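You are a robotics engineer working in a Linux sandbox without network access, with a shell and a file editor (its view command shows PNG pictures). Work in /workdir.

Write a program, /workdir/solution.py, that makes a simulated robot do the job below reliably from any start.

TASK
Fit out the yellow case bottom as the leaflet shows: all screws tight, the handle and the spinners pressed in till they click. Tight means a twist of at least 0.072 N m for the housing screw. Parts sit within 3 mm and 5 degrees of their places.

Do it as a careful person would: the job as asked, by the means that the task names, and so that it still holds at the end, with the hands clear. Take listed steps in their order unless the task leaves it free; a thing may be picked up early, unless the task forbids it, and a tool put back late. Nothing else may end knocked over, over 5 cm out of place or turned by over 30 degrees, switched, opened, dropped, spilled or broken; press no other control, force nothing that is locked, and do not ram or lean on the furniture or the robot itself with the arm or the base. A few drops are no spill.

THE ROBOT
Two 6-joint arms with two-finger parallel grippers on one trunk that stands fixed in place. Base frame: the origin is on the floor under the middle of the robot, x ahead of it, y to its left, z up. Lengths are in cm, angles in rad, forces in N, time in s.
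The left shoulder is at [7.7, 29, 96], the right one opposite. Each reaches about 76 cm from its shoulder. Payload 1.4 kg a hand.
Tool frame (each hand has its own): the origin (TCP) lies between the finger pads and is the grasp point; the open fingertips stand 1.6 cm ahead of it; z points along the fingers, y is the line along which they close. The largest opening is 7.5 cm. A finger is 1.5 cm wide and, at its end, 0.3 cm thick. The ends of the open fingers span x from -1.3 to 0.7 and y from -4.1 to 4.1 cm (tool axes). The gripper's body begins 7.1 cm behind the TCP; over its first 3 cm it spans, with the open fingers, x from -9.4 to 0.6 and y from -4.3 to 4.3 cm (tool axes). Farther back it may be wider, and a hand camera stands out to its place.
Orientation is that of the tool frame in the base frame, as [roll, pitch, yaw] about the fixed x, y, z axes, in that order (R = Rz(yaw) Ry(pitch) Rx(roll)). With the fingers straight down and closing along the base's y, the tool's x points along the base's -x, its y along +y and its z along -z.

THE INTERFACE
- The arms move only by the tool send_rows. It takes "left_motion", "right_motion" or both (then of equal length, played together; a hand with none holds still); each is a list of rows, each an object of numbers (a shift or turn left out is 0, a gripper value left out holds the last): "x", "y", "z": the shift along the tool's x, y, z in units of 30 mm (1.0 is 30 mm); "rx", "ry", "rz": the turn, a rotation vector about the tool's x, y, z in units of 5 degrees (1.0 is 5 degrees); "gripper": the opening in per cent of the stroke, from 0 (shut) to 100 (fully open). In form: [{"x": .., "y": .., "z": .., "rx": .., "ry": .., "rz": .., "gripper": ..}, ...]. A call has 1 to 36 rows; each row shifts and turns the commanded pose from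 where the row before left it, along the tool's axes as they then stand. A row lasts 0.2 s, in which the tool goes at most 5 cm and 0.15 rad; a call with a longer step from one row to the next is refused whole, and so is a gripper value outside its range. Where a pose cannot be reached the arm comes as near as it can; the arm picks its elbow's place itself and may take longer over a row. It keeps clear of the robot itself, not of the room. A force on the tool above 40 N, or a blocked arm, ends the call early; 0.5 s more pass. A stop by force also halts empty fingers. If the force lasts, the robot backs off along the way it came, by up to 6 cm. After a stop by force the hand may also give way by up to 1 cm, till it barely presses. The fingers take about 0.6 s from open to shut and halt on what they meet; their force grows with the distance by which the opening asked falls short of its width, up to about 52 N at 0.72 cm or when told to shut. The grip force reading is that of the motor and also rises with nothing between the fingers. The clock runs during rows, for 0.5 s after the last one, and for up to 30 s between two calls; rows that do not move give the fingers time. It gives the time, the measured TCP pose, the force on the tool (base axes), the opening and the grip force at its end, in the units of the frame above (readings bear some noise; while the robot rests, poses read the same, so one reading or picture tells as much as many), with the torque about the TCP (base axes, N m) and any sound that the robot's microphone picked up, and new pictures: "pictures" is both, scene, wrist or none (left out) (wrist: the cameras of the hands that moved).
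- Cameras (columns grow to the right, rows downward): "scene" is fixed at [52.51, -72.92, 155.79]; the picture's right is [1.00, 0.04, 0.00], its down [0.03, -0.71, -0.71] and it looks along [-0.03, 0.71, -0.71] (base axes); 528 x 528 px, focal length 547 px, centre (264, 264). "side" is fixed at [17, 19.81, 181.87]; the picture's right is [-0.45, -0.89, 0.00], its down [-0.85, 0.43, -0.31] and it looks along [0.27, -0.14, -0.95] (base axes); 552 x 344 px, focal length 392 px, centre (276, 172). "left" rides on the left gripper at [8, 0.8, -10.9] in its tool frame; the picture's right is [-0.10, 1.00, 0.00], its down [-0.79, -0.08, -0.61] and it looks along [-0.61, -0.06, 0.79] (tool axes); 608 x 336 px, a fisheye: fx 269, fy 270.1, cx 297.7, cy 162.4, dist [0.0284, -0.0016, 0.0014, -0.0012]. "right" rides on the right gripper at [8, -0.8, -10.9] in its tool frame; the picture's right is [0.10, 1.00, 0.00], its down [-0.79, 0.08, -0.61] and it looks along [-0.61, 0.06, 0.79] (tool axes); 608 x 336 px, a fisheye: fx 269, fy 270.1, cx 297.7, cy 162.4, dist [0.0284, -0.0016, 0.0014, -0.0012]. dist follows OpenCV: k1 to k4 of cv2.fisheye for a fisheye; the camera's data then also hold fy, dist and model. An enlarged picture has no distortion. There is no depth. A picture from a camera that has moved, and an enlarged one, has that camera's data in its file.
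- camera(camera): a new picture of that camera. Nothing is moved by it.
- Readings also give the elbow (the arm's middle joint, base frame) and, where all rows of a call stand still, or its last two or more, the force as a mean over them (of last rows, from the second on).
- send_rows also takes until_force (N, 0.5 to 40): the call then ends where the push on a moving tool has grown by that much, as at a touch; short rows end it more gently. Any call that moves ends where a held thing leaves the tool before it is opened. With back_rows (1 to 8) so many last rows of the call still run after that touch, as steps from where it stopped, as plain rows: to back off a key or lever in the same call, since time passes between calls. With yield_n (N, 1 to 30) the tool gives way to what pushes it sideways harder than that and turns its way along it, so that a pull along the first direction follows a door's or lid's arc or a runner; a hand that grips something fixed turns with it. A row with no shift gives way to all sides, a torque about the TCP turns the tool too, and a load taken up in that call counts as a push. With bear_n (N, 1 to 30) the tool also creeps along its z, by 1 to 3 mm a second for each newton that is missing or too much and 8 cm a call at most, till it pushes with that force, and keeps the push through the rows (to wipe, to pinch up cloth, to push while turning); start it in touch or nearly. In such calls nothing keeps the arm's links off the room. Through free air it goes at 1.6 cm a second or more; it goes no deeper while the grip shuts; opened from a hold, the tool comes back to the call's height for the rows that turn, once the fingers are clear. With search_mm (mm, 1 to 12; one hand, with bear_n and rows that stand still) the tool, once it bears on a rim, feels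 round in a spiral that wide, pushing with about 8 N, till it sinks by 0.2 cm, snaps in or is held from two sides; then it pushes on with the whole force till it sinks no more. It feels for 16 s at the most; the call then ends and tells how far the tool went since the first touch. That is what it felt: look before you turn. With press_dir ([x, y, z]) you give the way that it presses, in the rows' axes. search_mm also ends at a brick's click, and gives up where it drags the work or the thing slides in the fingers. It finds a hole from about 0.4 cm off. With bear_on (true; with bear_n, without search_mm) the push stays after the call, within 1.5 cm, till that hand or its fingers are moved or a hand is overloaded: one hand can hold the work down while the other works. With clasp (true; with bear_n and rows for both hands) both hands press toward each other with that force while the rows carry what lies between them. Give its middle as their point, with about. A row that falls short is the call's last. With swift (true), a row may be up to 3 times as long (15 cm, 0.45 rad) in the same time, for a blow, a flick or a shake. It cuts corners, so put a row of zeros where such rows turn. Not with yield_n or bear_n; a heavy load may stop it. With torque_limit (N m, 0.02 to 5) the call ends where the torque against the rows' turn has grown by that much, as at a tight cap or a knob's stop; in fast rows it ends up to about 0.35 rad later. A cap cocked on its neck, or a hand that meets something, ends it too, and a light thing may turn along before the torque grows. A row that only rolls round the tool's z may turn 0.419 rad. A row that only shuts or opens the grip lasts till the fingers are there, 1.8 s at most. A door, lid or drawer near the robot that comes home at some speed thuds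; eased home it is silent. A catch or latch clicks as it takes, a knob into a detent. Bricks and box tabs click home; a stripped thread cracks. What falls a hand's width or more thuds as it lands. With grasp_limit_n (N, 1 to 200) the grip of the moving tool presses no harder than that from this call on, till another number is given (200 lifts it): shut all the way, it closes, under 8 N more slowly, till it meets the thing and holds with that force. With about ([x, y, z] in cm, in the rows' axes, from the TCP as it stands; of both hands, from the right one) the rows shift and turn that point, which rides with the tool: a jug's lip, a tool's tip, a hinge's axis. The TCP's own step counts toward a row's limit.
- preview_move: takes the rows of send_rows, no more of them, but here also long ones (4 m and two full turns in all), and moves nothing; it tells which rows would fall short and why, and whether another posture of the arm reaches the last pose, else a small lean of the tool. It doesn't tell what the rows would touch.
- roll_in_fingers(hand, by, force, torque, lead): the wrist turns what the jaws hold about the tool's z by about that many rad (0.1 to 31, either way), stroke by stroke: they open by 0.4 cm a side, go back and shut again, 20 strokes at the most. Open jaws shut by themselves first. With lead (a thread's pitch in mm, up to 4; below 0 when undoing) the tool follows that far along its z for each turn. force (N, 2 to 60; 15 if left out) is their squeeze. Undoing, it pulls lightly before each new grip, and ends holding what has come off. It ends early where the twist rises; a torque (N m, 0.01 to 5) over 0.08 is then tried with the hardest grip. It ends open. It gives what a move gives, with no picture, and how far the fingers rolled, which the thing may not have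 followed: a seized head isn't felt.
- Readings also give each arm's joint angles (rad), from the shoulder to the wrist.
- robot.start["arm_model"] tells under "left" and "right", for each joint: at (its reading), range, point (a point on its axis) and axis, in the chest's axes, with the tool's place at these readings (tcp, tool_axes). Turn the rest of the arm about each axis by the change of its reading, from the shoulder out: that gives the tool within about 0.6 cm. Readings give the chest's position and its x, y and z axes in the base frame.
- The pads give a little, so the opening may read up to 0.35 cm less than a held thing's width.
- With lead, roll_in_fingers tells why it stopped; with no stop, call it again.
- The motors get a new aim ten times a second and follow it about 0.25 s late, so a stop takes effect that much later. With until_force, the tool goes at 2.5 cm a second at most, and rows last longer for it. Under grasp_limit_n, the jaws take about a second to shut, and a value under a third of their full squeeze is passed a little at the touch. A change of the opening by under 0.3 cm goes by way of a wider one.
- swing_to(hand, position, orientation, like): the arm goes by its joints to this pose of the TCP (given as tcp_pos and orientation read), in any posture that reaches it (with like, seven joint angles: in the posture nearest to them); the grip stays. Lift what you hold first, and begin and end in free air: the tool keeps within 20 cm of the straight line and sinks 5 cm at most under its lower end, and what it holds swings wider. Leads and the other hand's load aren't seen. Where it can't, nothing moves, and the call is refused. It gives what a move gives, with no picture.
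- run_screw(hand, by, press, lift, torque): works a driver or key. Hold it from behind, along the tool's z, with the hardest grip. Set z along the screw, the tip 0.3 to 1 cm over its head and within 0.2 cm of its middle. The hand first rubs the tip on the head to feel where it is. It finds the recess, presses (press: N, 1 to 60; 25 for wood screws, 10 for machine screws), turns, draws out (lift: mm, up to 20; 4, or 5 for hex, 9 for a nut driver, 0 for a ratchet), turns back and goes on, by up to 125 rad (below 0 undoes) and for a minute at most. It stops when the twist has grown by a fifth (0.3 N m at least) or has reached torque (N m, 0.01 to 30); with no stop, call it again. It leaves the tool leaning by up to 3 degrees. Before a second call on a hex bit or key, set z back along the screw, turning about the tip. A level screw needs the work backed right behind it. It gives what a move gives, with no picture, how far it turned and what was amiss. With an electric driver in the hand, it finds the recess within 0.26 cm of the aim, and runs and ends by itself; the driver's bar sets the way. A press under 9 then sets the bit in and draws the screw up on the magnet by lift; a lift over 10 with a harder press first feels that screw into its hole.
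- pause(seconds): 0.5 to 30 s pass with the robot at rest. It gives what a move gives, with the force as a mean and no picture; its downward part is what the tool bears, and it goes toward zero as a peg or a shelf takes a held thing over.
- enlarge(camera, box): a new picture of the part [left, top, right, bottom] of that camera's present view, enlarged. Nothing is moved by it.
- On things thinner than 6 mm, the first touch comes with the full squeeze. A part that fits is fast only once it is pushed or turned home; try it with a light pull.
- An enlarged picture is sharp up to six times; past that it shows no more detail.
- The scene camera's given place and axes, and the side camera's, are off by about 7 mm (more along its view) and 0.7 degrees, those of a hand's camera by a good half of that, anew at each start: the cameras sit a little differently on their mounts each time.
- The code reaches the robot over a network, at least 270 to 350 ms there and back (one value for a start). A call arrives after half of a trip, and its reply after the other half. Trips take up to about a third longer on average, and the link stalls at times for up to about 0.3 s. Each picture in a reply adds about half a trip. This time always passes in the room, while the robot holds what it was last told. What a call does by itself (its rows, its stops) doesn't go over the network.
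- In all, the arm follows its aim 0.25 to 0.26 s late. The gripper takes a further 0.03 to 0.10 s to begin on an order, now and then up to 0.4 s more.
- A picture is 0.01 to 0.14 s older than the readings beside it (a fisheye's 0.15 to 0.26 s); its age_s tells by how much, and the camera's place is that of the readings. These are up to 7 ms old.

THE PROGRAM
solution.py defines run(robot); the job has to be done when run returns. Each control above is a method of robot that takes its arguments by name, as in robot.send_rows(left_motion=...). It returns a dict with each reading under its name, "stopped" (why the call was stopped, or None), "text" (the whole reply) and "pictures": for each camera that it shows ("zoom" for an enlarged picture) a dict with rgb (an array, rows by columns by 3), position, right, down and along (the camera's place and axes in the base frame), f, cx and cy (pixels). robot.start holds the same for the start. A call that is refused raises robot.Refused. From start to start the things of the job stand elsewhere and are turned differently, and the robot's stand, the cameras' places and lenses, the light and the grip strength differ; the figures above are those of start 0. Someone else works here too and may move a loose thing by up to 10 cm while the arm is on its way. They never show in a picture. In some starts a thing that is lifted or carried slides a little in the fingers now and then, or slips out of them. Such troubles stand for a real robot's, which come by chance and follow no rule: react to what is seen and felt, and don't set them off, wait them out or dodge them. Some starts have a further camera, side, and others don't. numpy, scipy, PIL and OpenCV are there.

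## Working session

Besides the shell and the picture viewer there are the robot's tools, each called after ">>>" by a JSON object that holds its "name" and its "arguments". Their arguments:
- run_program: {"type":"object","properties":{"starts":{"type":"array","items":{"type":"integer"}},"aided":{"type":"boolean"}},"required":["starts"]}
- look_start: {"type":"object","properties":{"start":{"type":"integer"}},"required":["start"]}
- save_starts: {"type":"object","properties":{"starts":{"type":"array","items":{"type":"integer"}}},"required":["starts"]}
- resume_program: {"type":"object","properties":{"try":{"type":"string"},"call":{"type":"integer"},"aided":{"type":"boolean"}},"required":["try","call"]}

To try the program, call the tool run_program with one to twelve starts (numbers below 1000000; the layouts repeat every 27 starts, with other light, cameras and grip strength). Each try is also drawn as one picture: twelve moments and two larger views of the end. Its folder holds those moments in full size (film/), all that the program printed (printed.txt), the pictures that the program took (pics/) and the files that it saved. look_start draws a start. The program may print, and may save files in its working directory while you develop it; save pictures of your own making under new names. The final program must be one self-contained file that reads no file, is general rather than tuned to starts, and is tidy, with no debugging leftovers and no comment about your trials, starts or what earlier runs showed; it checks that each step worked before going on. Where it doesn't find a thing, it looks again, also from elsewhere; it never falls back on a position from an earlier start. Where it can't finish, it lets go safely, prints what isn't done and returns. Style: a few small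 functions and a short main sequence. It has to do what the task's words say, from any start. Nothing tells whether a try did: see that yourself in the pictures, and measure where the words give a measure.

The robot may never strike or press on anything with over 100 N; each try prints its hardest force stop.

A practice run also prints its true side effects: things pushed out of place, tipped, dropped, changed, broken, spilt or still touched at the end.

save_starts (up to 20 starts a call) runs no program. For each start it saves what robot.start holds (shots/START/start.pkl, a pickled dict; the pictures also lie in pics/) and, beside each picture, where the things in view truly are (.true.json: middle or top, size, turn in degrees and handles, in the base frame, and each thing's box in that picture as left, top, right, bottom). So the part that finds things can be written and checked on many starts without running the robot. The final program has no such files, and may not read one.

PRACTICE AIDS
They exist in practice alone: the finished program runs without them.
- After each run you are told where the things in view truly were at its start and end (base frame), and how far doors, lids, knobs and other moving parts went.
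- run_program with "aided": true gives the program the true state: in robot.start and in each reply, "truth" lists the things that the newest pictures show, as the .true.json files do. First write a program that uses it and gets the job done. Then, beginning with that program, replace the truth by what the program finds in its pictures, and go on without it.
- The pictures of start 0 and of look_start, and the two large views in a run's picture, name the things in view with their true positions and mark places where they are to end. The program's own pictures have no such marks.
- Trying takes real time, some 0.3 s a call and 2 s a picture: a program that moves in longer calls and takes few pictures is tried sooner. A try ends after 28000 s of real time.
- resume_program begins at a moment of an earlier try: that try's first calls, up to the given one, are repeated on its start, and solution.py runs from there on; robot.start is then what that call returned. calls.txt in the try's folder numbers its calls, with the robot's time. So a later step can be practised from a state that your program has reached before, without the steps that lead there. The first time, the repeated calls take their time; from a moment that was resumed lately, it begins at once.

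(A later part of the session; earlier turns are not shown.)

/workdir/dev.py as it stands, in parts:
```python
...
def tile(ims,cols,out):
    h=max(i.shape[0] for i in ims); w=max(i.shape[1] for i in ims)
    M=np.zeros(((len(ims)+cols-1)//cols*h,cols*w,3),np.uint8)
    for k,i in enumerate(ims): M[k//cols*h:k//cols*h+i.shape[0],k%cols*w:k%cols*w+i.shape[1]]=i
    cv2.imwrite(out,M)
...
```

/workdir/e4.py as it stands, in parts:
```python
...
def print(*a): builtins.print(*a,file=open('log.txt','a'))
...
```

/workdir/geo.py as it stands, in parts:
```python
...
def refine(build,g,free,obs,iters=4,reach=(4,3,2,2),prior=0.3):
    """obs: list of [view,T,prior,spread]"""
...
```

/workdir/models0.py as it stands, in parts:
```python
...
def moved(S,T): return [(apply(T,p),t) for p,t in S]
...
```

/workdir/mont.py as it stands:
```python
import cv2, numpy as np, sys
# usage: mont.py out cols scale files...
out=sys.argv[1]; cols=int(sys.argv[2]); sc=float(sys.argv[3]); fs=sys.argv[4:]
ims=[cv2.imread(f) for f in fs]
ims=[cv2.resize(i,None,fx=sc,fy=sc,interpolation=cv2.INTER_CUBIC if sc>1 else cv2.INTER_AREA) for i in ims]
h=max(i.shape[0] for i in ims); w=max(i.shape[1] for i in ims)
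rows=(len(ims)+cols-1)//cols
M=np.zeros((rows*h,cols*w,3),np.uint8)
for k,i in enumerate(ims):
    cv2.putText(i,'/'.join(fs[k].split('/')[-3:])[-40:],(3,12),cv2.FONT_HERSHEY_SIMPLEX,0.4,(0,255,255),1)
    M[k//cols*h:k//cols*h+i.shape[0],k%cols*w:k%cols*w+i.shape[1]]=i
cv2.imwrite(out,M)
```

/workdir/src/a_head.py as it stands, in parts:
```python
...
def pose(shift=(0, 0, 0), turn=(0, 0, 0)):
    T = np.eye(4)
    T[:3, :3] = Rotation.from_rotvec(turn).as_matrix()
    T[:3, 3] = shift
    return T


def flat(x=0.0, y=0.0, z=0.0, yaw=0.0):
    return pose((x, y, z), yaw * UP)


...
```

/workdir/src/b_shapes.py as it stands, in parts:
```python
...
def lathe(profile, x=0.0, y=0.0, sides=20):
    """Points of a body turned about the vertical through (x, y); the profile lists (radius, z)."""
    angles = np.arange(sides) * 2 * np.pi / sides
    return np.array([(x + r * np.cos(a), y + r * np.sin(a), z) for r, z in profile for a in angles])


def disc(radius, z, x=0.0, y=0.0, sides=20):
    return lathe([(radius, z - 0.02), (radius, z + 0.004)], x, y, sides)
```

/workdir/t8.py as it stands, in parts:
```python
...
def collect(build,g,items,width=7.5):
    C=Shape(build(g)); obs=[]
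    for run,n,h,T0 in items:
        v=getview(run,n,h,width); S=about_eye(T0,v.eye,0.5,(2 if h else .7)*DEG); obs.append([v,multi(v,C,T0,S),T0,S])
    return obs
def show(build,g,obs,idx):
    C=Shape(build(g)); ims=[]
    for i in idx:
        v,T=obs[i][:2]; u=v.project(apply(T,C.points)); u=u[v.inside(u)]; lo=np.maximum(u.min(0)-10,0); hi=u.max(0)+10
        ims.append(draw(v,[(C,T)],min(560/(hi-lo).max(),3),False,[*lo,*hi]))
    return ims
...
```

View /workdir/start0/pics/000_scene.png

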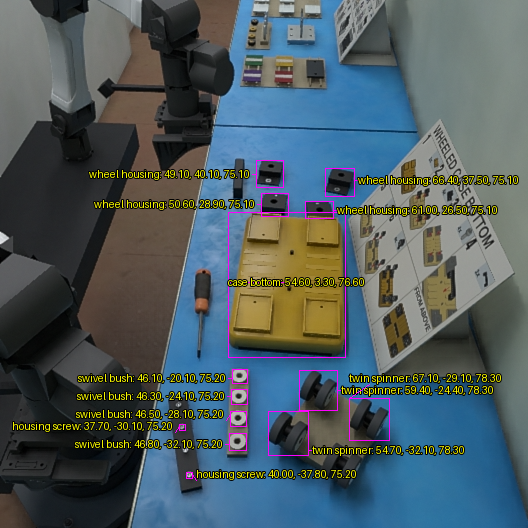

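View /tmp/a.png

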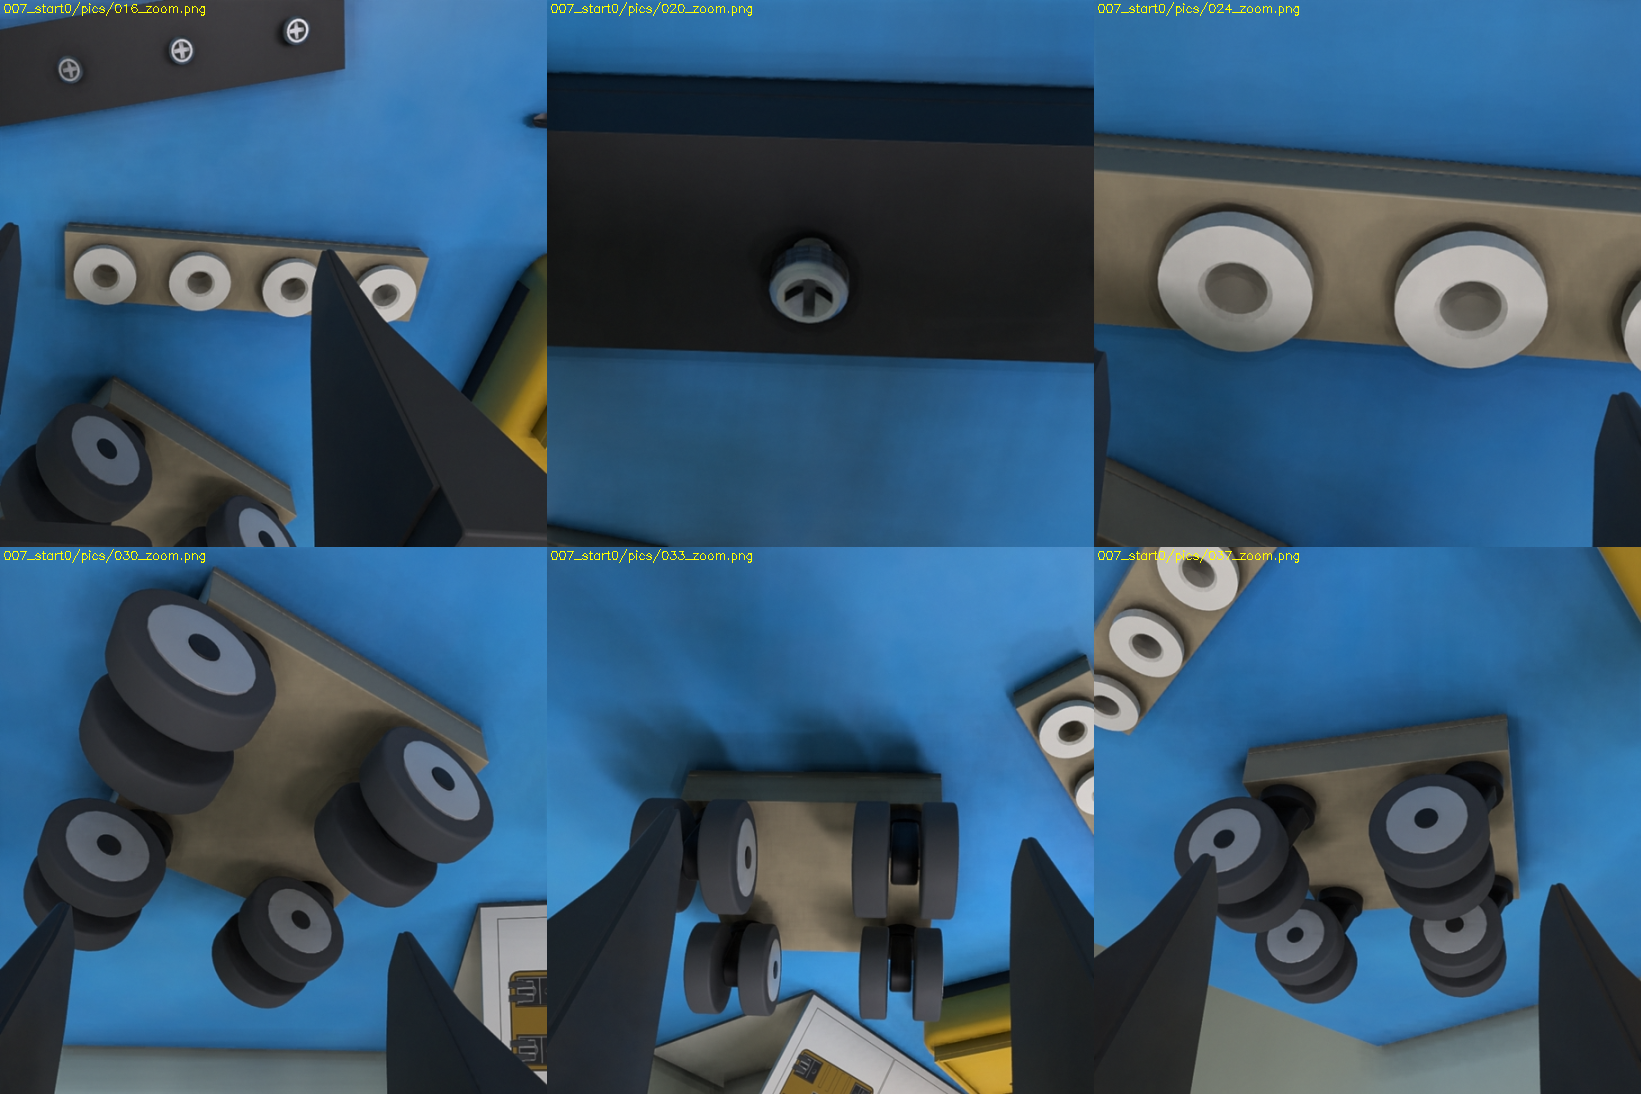

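```bash
cd /workdir && python3 - <<'E'
import cv2,numpy as np
ims=[cv2.imread(f'runs/007_start0/pics/{n}_zoom.png')[::-1,::-1] for n in ('011','012')]
print([i.shape for i in ims])
cv2.imwrite('/tmp/a.png',np.hstack([cv2.resize(i,None,fx=1.4,fy=1.4,interpolation=cv2.INTER_CUBIC) for i in ims]))
E
```

```text
[(608, 608, 3), (608, 608, 3)]
```

View /tmp/a.png

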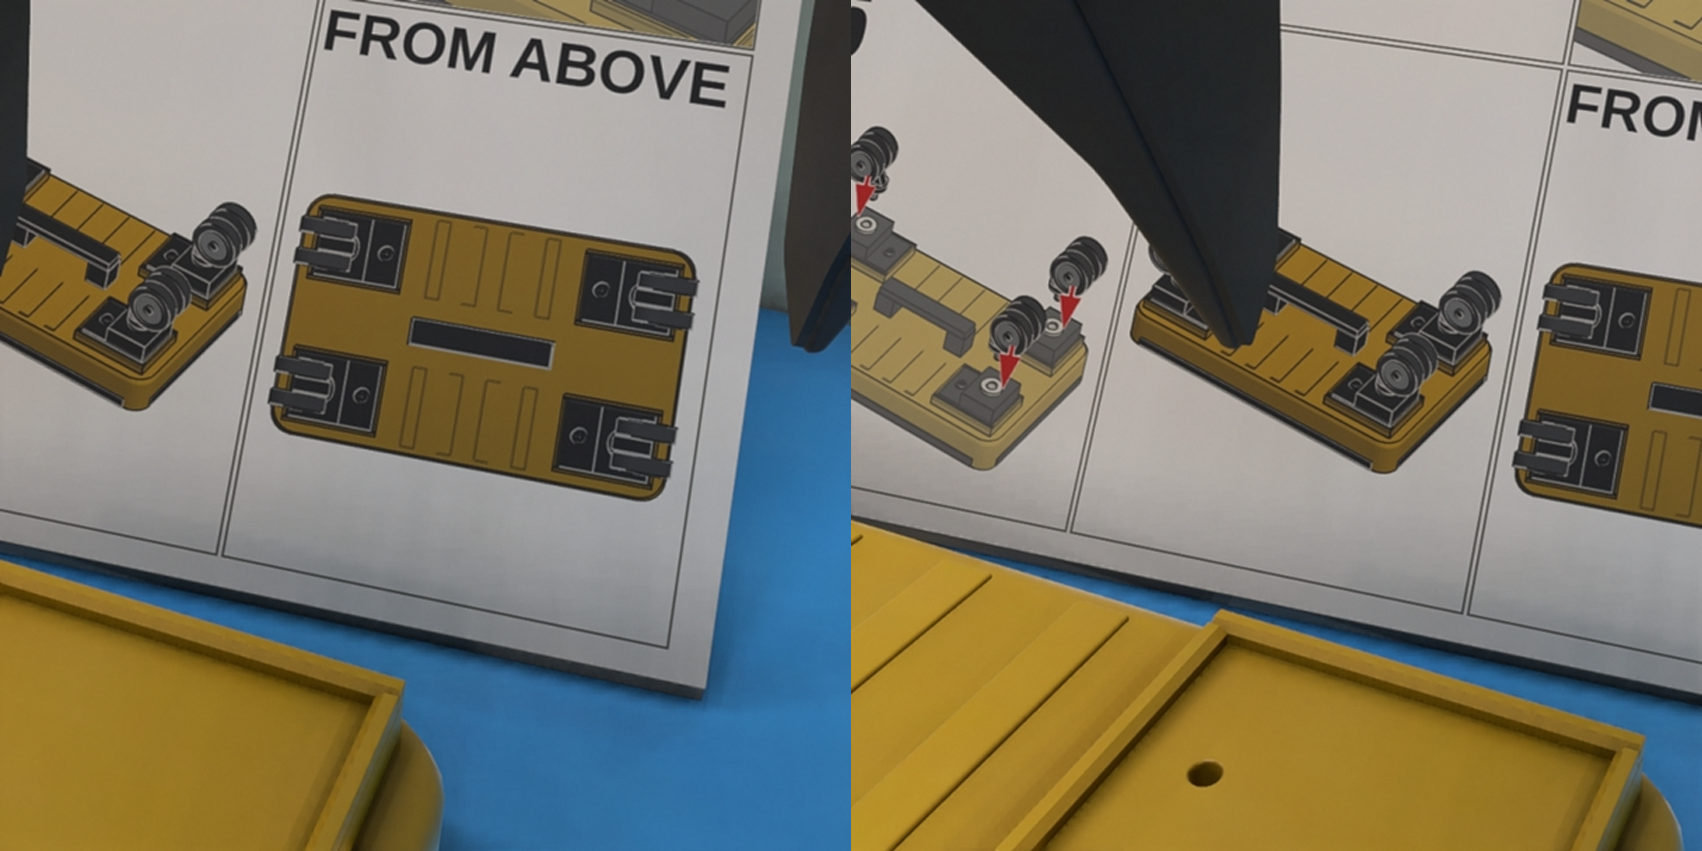

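```bash
cd /workdir && ls runs/001_start0/pics/*.png | tr '\n' ' '; cat tools_leaf.py | head -30; python3 mont.py /tmp/a.png 4 0.6 runs/001_start0/pics/*zoom.png runs/007_start0/pics/00[79]_right.png
```

```text
runs/001_start0/pics/000_left.png runs/001_start0/pics/000_right.png runs/001_start0/pics/000_scene.png runs/001_start0/pics/000_side.png runs/001_start0/pics/001_zoom.png runs/001_start0/pics/002_zoom.png runs/001_start0/pics/003_zoom.png runs/001_start0/pics/004_zoom.png runs/001_start0/pics/005_zoom.png runs/001_start0/pics/006_zoom.png runs/001_start0/pics/007_zoom.png runs/001_start0/pics/008_zoom.png runs/001_start0/pics/009_zoom.png runs/001_start0/pics/010_zoom.png runs/001_start0/pics/011_zoom.png runs/001_start0/pics/012_zoom.png runs/001_start0/pics/014_zoom.png import cv2, numpy as np, json
from PIL import Image
im=cv2.imread('runs/001_start0/pics/001_zoom.png')
cv2.imwrite('/tmp/a.png',cv2.resize(im,None,fx=2,fy=2,interpolation=cv2.INTER_CUBIC))
im=cv2.imread('runs/001_start0/pics/006_zoom.png')
cv2.imwrite('/tmp/b.png',cv2.resize(im,None,fx=2.5,fy=2.5,interpolation=cv2.INTER_CUBIC))
```

View /tmp/a.png

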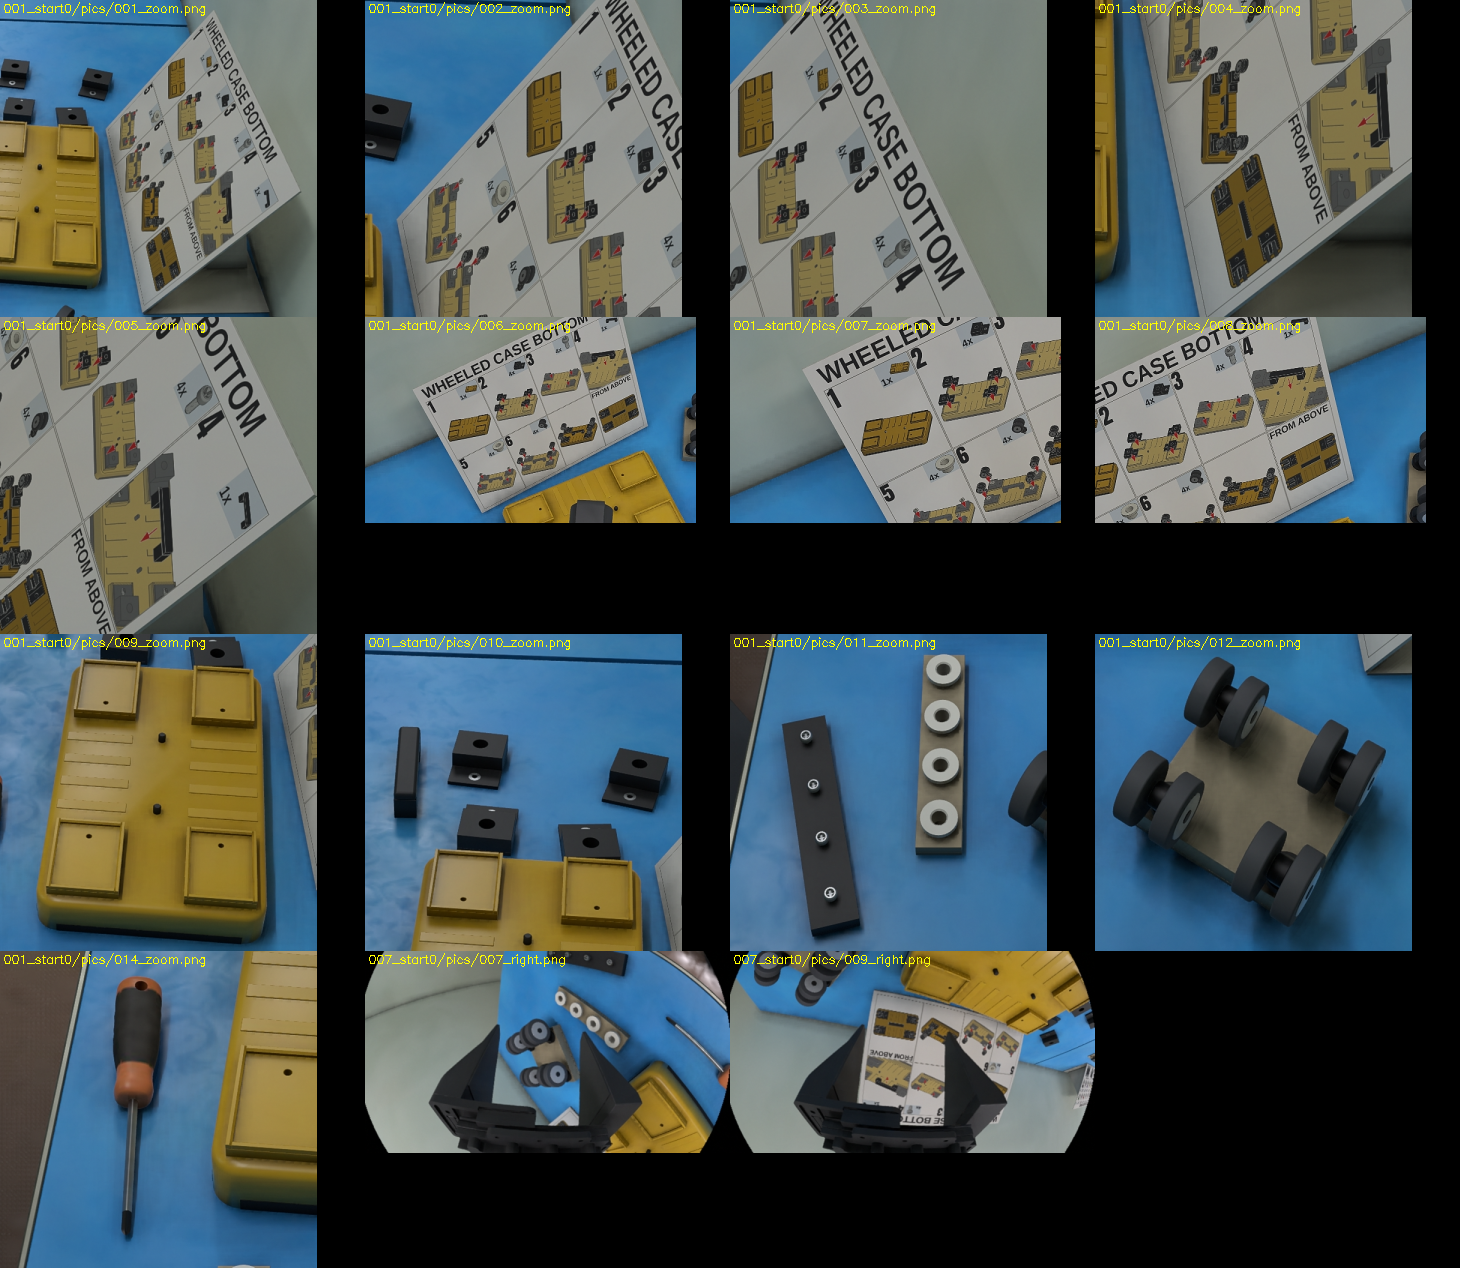

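```bash
cd /workdir && ls runs/006_start4/pics/*.png runs/006_start2/pics/*.png | tr '\n' ' '; python3 - <<'E'
import json
for s in (0,2,4,14,16):
    t=json.load(open(f'/workdir/shots/{s}/pics/000_scene.true.json'))
    print(s, type(t))
    L=t if isinstance(t,list) else t.get('things',t)
    for o in L:
        if any(k in json.dumps(o) for k in('screw','bush','spinner','handle')) and s in(0,4): print('  ',o)
E
python3 mont.py /tmp/a.png 4 0.62 runs/006_start{4,2}/pics/*zoom.png
```

```text
runs/006_start2/pics/000_left.png runs/006_start2/pics/000_right.png runs/006_start2/pics/000_scene.png runs/006_start2/pics/000_side.png runs/006_start2/pics/001_zoom.png runs/006_start2/pics/003_right.png runs/006_start2/pics/004_right.png runs/006_start2/pics/006_zoom.png runs/006_start2/pics/007_right.png runs/006_start2/pics/008_right.png runs/006_start2/pics/009_zoom.png runs/006_start2/pics/010_right.png runs/006_start2/pics/011_zoom.png runs/006_start2/pics/015_right.png runs/006_start2/pics/015_scene.png runs/006_start2/pics/016_right.png runs/006_start2/pics/017_zoom.png runs/006_start2/pics/018_zoom.png runs/006_start2/pics/022_left.png runs/006_start2/pics/023_left.png runs/006_start2/pics/024_zoom.png runs/006_start4/pics/000_left.png runs/006_start4/pics/000_right.png runs/006_start4/pics/000_scene.png runs/006_start4/pics/000_side.png runs/006_start4/pics/001_zoom.png runs/006_start4/pics/003_right.png runs/006_start4/pics/004_right.png runs/006_start4/pics/005_zoom.png runs/006_start4/pics/007_right.png runs/006_start4/pics/008_right.png runs/006_start4/pics/009_zoom.png runs/006_start4/pics/010_right.png runs/006_start4/pics/011_zoom.png runs/006_start4/pics/015_right.png runs/006_start4/pics/015_scene.png runs/006_start4/pics/016_right.png runs/006_start4/pics/017_zoom.png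 runs/006_start4/pics/018_zoom.png runs/006_start4/pics/022_left.png runs/006_start4/pics/023_left.png runs/006_start4/pics/024_zoom.png 0 <class 'dict'>
   {'name': 'swivel bush', 'centre': [46.1, -20.1, 75.2], 'size': [2.6, 2.5, 1.6], 'yaw': -87.0, 'tilt': 0, 'foot_top_z': [74.4, 76.0], 'box': [232, 369, 247, 383]}
   {'name': 'swivel bush', 'centre': [46.3, -24.1, 75.2], 'size': [2.6, 2.5, 1.6], 'yaw': -87.0, 'tilt': 0, 'foot_top_z': [74.4, 76.0], 'box': [231, 389, 247, 404]}
   {'name': 'swivel bush', 'centre': [46.5, -28.1, 75.2], 'size': [2.6, 2.5, 1.6], 'yaw': -87.0, 'tilt': 0, 'foot_top_z': [74.4, 76.0], 'box': [230, 411, 246, 426]}
   {'name': 'swivel bush', 'centre': [46.8, -32.1, 75.2], 'size': [2.6, 2.5, 1.6], 'yaw': -87.0, 'tilt': 0, 'foot_top_z': [74.4, 76.0], 'box': [229, 433, 246, 450]}
   {'name': 'housing screw', 'centre': [36.6, -26.3, 75.2], 'size': [0.9, 0.9, 1.6], 'yaw': -73.0, 'tilt': 0, 'foot_top_z': [74.4, 76.0]}
   {'name': 'twin spinner', 'centre': [59.4, -24.4, 78.3], 'size': [5.5, 4.2, 7.9], 'yaw': -121.0, 'tilt': 2, 'foot_top_z': [74.3, 82.4], 'box': [299, 370, 337, 410]}
   {'name': 'housing screw', 'centre': [37.7, -30.1, 75.2], 'size': [0.9, 0.9, 1.6], 'yaw': -73.0, 'tilt': 0, 'foot_top_z': [74.4, 76.0], 'box': [179, 424, 185, 430]}
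   {'name': 'twin spinner', 'centre': [54.7, -32.1, 78.3], 'size': [5.5, 4.2, 7.9], 'yaw': -121.0, 'tilt': 2, 'foot_top_z': [74.3, 82.4], 'box': [268, 411, 308, 455]}
   {'name': 'housing screw', 'centre': [38.9, -33.9, 75.2], 'size': [0.9, 0.9, 1.6], 'yaw': -73.0, 'tilt': 0, 'foot_top_z': [74.4, 76.0]}
   {'name': 'twin spinner', 'centre': [67.1, -29.1, 78.3], 'size': [5.5, 4.2, 7.9], 'yaw': -121.0, 'tilt': 2, 'foot_top_z': [74.3, 82.4], 'box': [349, 398, 389, 440]}
   {'name': 'housing screw', 'centre': [40.0, -37.8, 75.2], 'size': [0.9, 0.9, 1.6], 'yaw': -73.0, 'tilt': 0, 'foot_top_z': [74.4, 76.0], 'box': [186, 472, 192, 478]}
2 <class 'dict'>
4 <class 'dict'>
   {'name': 'swivel bush', 'centre': [47.8, -18.7, 75.2], 'size': [2.6, 2.5, 1.6], 'yaw': -91.0, 'tilt': 0, 'foot_top_z': [74.4, 76.0], 'box': [231, 368, 253, 384]}
   {'name': 'swivel bush', 'centre': [47.7, -22.7, 75.2], 'size': [2.6, 2.5, 1.6], 'yaw': -91.0, 'tilt': 0, 'foot_top_z': [74.4, 76.0], 'box': [231, 386, 253, 402]}
   {'name': 'swivel bush', 'centre': [47.6, -26.7, 75.2], 'size': [2.6, 2.5, 1.6], 'yaw': -91.0, 'tilt': 0, 'foot_top_z': [74.4, 76.0], 'box': [230, 405, 253, 422]}
   {'name': 'swivel bush', 'centre': [47.5, -30.7, 75.2], 'size': [2.6, 2.5, 1.6], 'yaw': -91.0, 'tilt': 0, 'foot_top_z': [74.4, 76.0], 'box': [229, 426, 254, 444]}
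   {'name': 'housing screw', 'centre': [40.3, -24.7, 75.2], 'size': [0.9, 0.9, 1.6], 'yaw': -101.0, 'tilt': 0, 'foot_top_z': [74.4, 76.0], 'box': [173, 401, 182, 410]}
   {'name': 'twin spinner', 'centre': [53.7, -26.3, 78.3], 'size': [5.5, 4.2, 7.9], 'yaw': -83.0, 'tilt': 2, 'foot_top_z': [74.3, 82.4], 'box': [274, 355, 321, 406]}
   {'name': 'housing screw', 'centre': [39.5, -28.6, 75.2], 'size': [0.9, 0.9, 1.6], 'yaw': -101.0, 'tilt': 0, 'foot_top_z': [74.4, 76.0], 'box': [163, 421, 172, 431]}
   {'name': 'twin spinner', 'centre': [54.7, -35.3, 78.3], 'size': [5.5, 4.2, 7.9], 'yaw': -83.0, 'tilt': 2, 'foot_top_z': [74.3, 82.4], 'box': [290, 400, 344, 456]}
   {'name': 'housing screw', 'centre': [38.8, -32.5, 75.2], 'size': [0.9, 0.9, 1.6], 'yaw': -101.0, 'tilt': 0, 'foot_top_z': [74.4, 76.0], 'box': [152, 444, 161, 454]}
   {'name': 'twin spinner', 'centre': [62.6, -25.3, 78.3], 'size': [5.5, 4.2, 7.9], 'yaw': -83.0, 'tilt': 2, 'foot_top_z': [74.3, 82.4], 'box': [352, 349, 402, 399]}
   {'name': 'housing screw', 'centre': [38.0, -36.4, 75.2], 'size': [0.9, 0.9, 1.6], 'yaw': -101.0, 'tilt': 0, 'foot_top_z': [74.4, 76.0], 'box': [140, 468, 149, 479]}
14 <class 'dict'>
16 <class 'dict'>
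```

View /tmp/a.png

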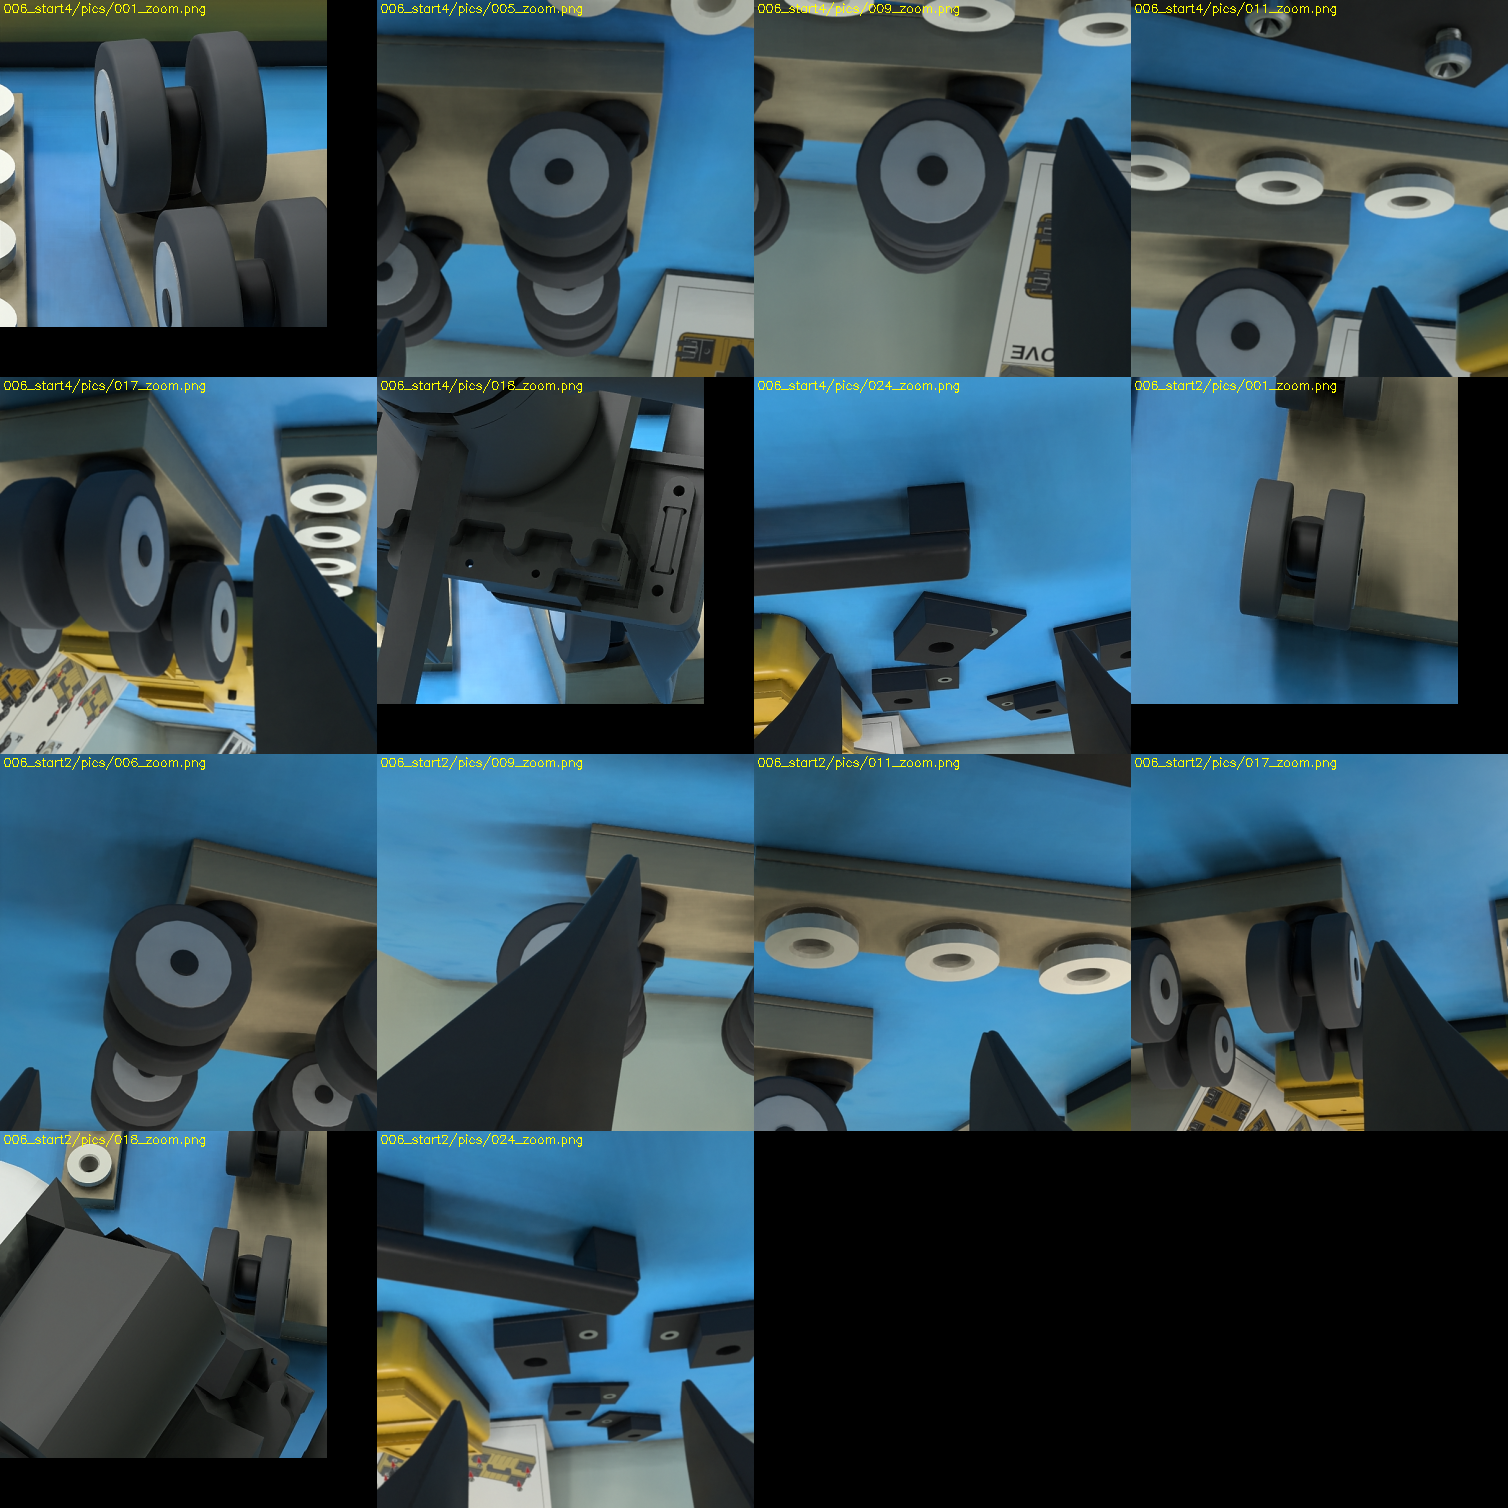

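```bash
cd /workdir && cat > t9.py <<'E'
from t8 import *
def brack(g):
    S=[(box((-7.8,7.8),(-g['rw'],g['rw']),(0,g['rh'])),WOOD)]
    for x in(-6,-2,2,6):
        S+=moved([(lathe([(g['R'],-g['h']),(g['R'],0)],sides=24),LIGHT),(lathe([(g['r'],-g['h']),(g['r'],-1.6)],sides=20),LIGHT),(disc(g['b'],0),STEEL)],flat(x,0,g['top']))
    return S
def srack(g):
    S=[(box((-7.8,7.8),(-g['rw'],g['rw']),(0,g['rh'])),DARK)]
    for x in(-6,-2,2,6):
        S+=moved([(lathe([(g['hr'],-g['hh']),(g['hr'],-g['c']),(g['hr']-g['c'],0)],sides=16),STEEL),(lathe([(g['sr'],-g['hh']),(g['sr'],-1.6)],sides=12),STEEL)],flat(x,0,g['top']))
    return S
R='007_start0'; ims=[]
A=flat(46.42,-26.1,74,-87*DEG); A4=flat(47.65,-24.7,74,-91*DEG)
g=dict(rw=1.6,rh=1.2,R=1.28,h=0.4,r=0.8,b=0.52,top=2.0)
obs=collect(brack,g,[(R,'016_zoom','right',A),(R,'024_zoom','right',A),(R,'015_zoom','right',A),('006_start4','011_zoom','right',A4),('001_start0','011_zoom',None,A)])
g=refine(brack,g,list(g),obs,6,(6,5,4,3,2,2)); ims+=show(brack,g,obs,[0,1,3])
A=flat(38.3,-32.03,74,-73*DEG); A4=flat(39.15,-30.55,74,-101*DEG)
g=dict(rw=1.6,rh=1.2,hr=0.45,hh=0.45,c=0.1,sr=0.2,top=2.0)
obs=collect(srack,g,[(R,'016_zoom','right',A),(R,'020_zoom','right',A),(R,'015_zoom','right',A),(R,'019_right','right',A),('006_start4','011_zoom','right',A4),('001_start0','011_zoom',None,A)])
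g=refine(srack,g,list(g),obs,6,(6,5,4,3,2,2)); ims+=show(srack,g,obs,[1,2,4])
tile(ims,3,'/tmp/a.png')
E
python3 t9.py
```

```text
{'rw': 1.594, 'rh': 1.175, 'R': 1.308, 'h': 0.397, 'r': 0.8, 'b': 0.56, 'top': 2.001} match [0.87 0.81 0.86 0.68 0.79]
{'rw': 1.601, 'rh': 1.146, 'hr': 0.385, 'hh': 0.527, 'c': 0.007, 'sr': 0.243, 'top': 1.941} match [0.9  0.81 0.93 0.95 0.63 0.73]
```

View /tmp/a.png

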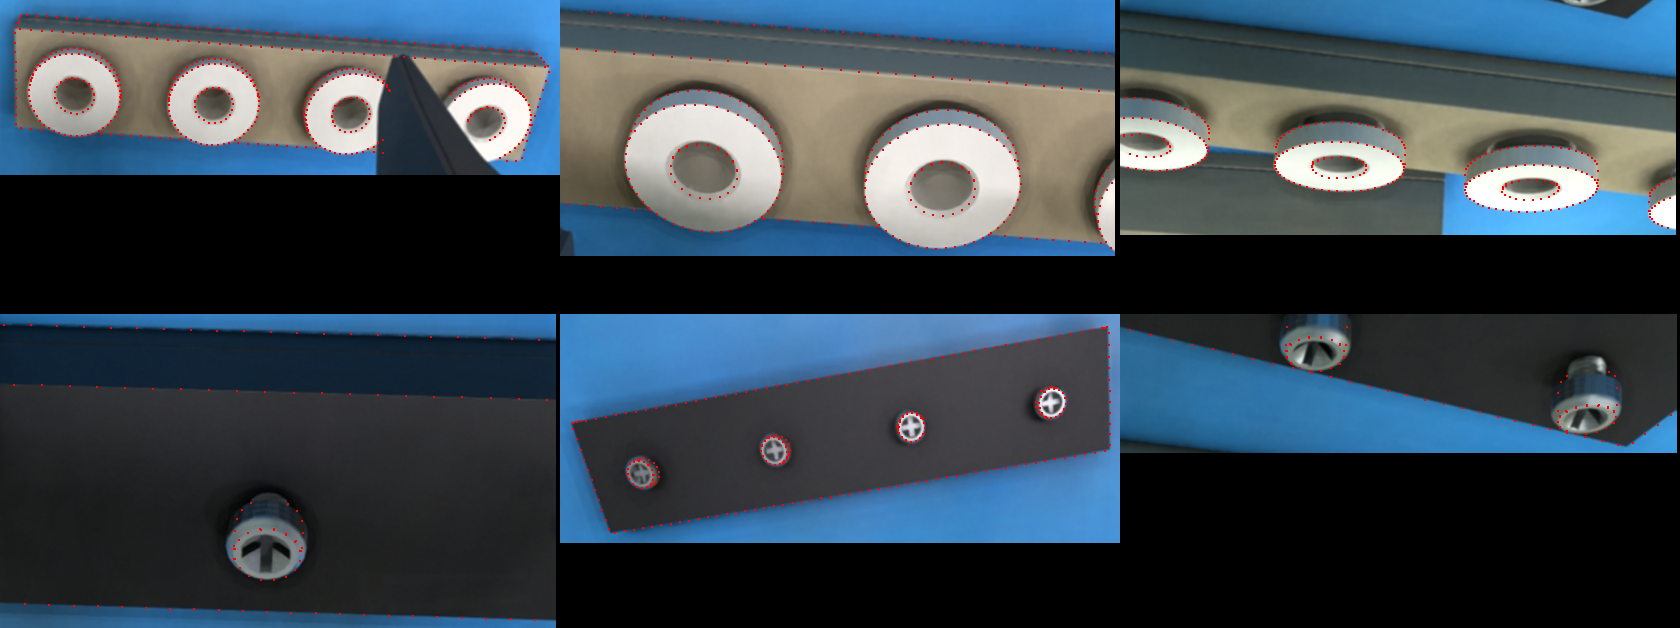

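```bash
cd /workdir && cat > t10.py <<'E'
from t8 import *
def spin(g):
    def wheel(prof): 
        p=lathe(prof,sides=32); return np.c_[p[:,0]+g['tx'],p[:,2],p[:,1]+g['az']]
    S=[(lathe([(g['cr'],0),(g['cr'],g['ch'])],sides=24),DARK),(lathe([(0.45,0),(0.45,-1.8)],sides=12),STEEL)]
    S.append((np.concatenate([wheel([(g['br'],-g['bw']),(g['br'],g['bw'])]),box((-0.8,0.8),(-g['bw'],g['bw']),(g['ch'],))]),DARK))
    for k in(-1,1):
        S.append((wheel([(g['R']-g['c'],k*g['wo']),(g['R']-.3*g['c'],k*(g['wo']-.3*g['c'])),(g['R'],k*(g['wo']-g['c'])),(g['R'],k*(g['wi']+g['c'])),(g['R']-.3*g['c'],k*(g['wi']+.3*g['c'])),(g['R']-g['c'],k*g['wi'])]),DARK))
        S.append((wheel([(g['hub'],k*(g['wo']-.02)),(g['hub'],k*(g['wo']+.004))]),HUB))
        S.append((wheel([(g['ax'],k*(g['wo']-.02)),(g['ax'],k*(g['wo']+.008))]),DARK))
    return S
def block(g):
    S=[(box((-6.2,6.2),(-6.2,6.2),(0,2.2)),WOOD)]
    for x in(-4.5,4.5):
        for y in(-4.5,4.5): S+=moved(spin(g),pose((x,y,g['z0']),(0,g['lean'],0)))
    return S
g=dict(R=2.5,tx=1.6,az=3.7,wo=2.1,wi=0.7,c=0.2,hub=1.65,ax=0.5,cr=1.3,ch=0.6,br=1.1,bw=0.55,z0=2.25,lean=0.035)
R='007_start0'; ims=[]
def bl(cs,yaw):
    c=np.mean(cs,0)-1.45*np.array([np.cos(yaw*DEG),np.sin(yaw*DEG)]); return flat(*c,74,yaw*DEG)
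A=bl([(59.4,-24.4),(62.4,-36.8)],-121); A4=bl([(54.7,-35.3),(62.6,-25.3)],-83)
if __name__=='__main__':
  obs=collect(block,g,[(R,'030_zoom','right',A),(R,'033_zoom','right',A),(R,'037_zoom','right',A),('006_start4','005_zoom','right',A4),('006_start4','009_zoom','right',A4),('006_start4','017_zoom','right',A4),('001_start0','012_zoom',None,A),('006_start4','001_zoom',None,A4)])
  g=refine(block,g,[k for k in g if k!='lean'],obs,6,(8,6,4,3,2,2)); ims+=show(block,g,obs,[0,1,2,3,4,5])
  tile(ims,3,'/tmp/a.png')
E
time python3 t10.py
```

```text
{'R': 2.501, 'tx': 1.613, 'az': 3.627, 'wo': 2.146, 'wi': 0.657, 'c': 0.209, 'hub': 1.706, 'ax': 0.488, 'cr': 1.387, 'ch': 0.715, 'br': 1.005, 'bw': 0.548, 'z0': 2.255} match [0.74 0.76 0.86 0.72 0.67 0.61 0.69 0.54]
real	1m23.736s
user	1m38.149s
sys	0m0.835s
```

View /tmp/a.png

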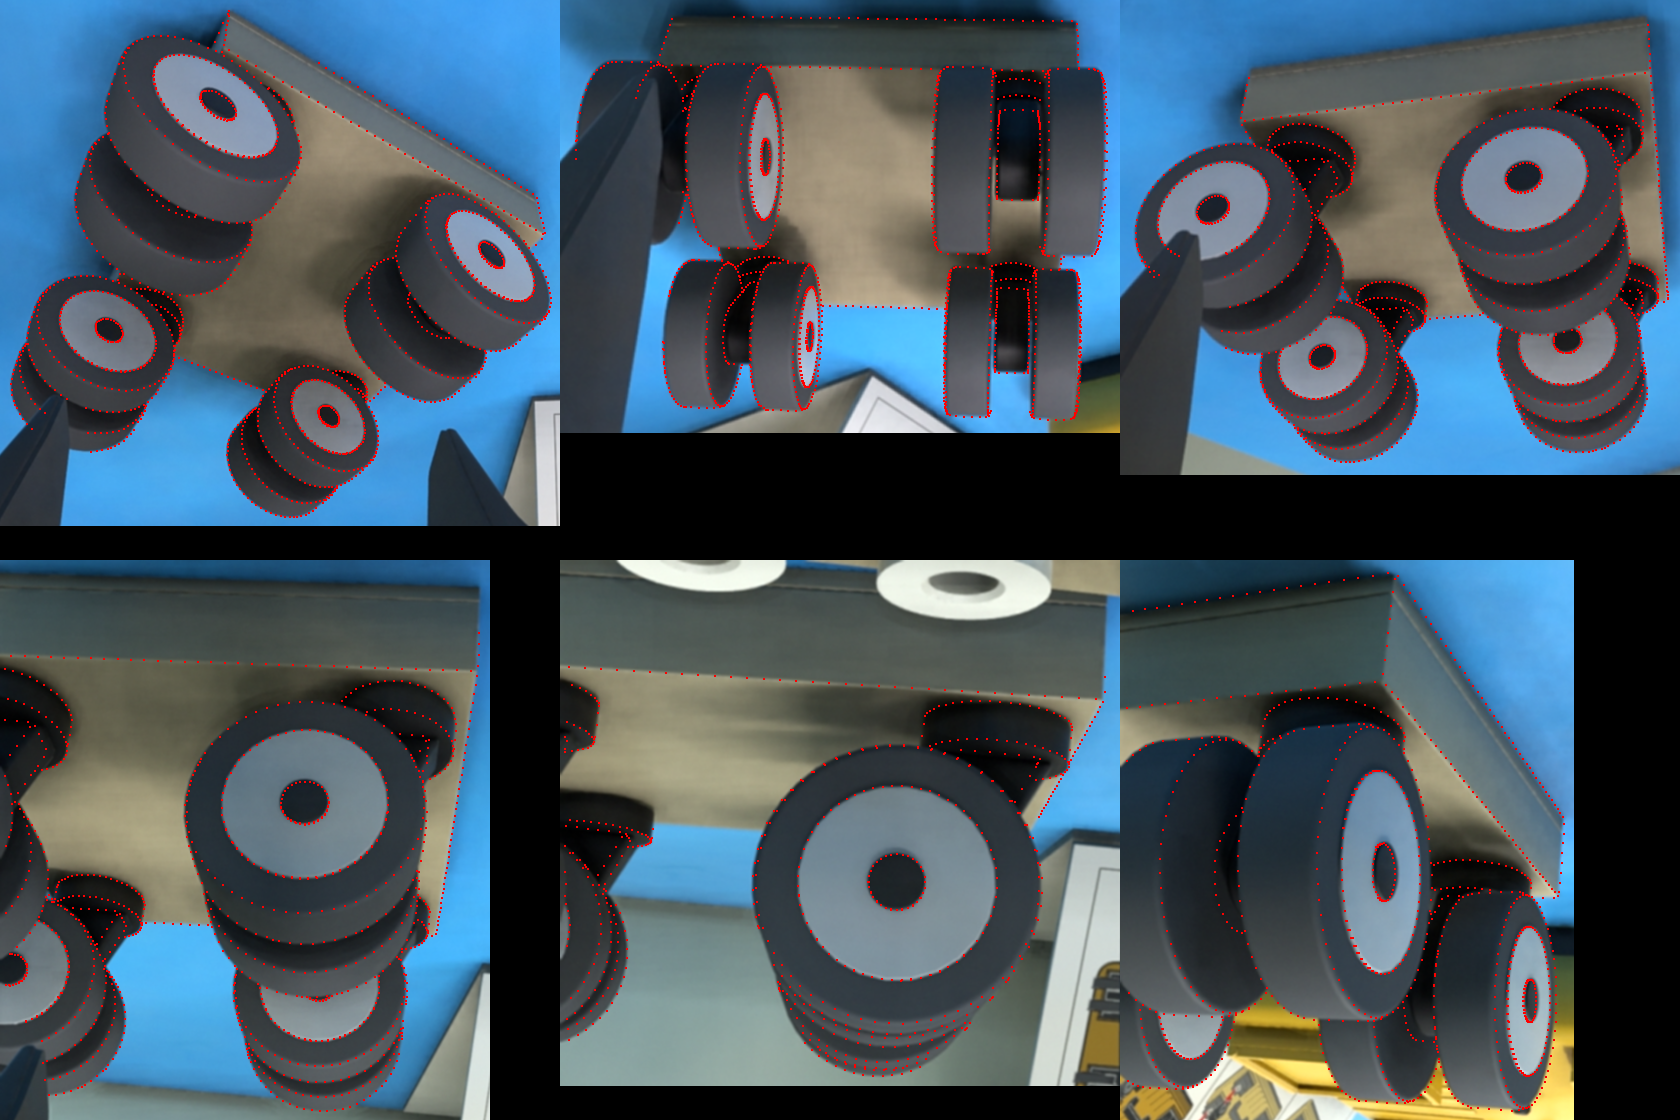

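```bash
cd /workdir && python3 - <<'E'
import json
for s in (2,4):
  for n in ('scene','side','left'):
    t=json.load(open(f'/workdir/shots/{s}/pics/000_{n}.true.json'))
    for o in t['things'] if 'things' in t else []:
        if 'handle' in o['name']: print(s,n,o)
print(t.keys())
E
cat > t11.py <<'E'
from t8 import *
HD=dict(L=6.2,W=1.2,top=3.3,bar=2.1,foot=3.9,r=0.3,fw=1.1,fo=6.1)
A=flat(41.6,36.8,74,-88*DEG); R='007_start0'
import sys
items=[(R,'043_zoom','left',A),(R,'042_left','left',A),('004_start0','066_left','left',A),('001_start0','010_zoom',None,A),('005_start0','013_zoom',None,A)]
obs=collect(handle_solids,HD,items)
ims=show(handle_solids,HD,obs,range(len(obs)))
tile(ims,3,'/tmp/a.png')
E
python3 t11.py
```

```text
2 scene {'name': 'grab handle', 'centre': [39.9, 27.6, 75.6], 'size': [12.4, 2.4, 3.3], 'yaw': -116.0, 'tilt': 0, 'foot_top_z': [74.0, 77.3], 'box': [200, 187, 236, 228]}
2 side {'name': 'grab handle', 'centre': [39.9, 27.6, 75.6], 'size': [12.4, 2.4, 3.3], 'yaw': -116.0, 'tilt': 0, 'foot_top_z': [74.0, 77.3], 'box': [280, 232, 315, 258]}
2 left {'name': 'grab handle', 'centre': [39.9, 27.6, 75.6], 'size': [12.4, 2.4, 3.3], 'yaw': -116.0, 'tilt': 0, 'foot_top_z': [74.0, 77.3], 'box': [364, 74, 445, 128]}
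dict_keys(['time_s', 'things'])
```

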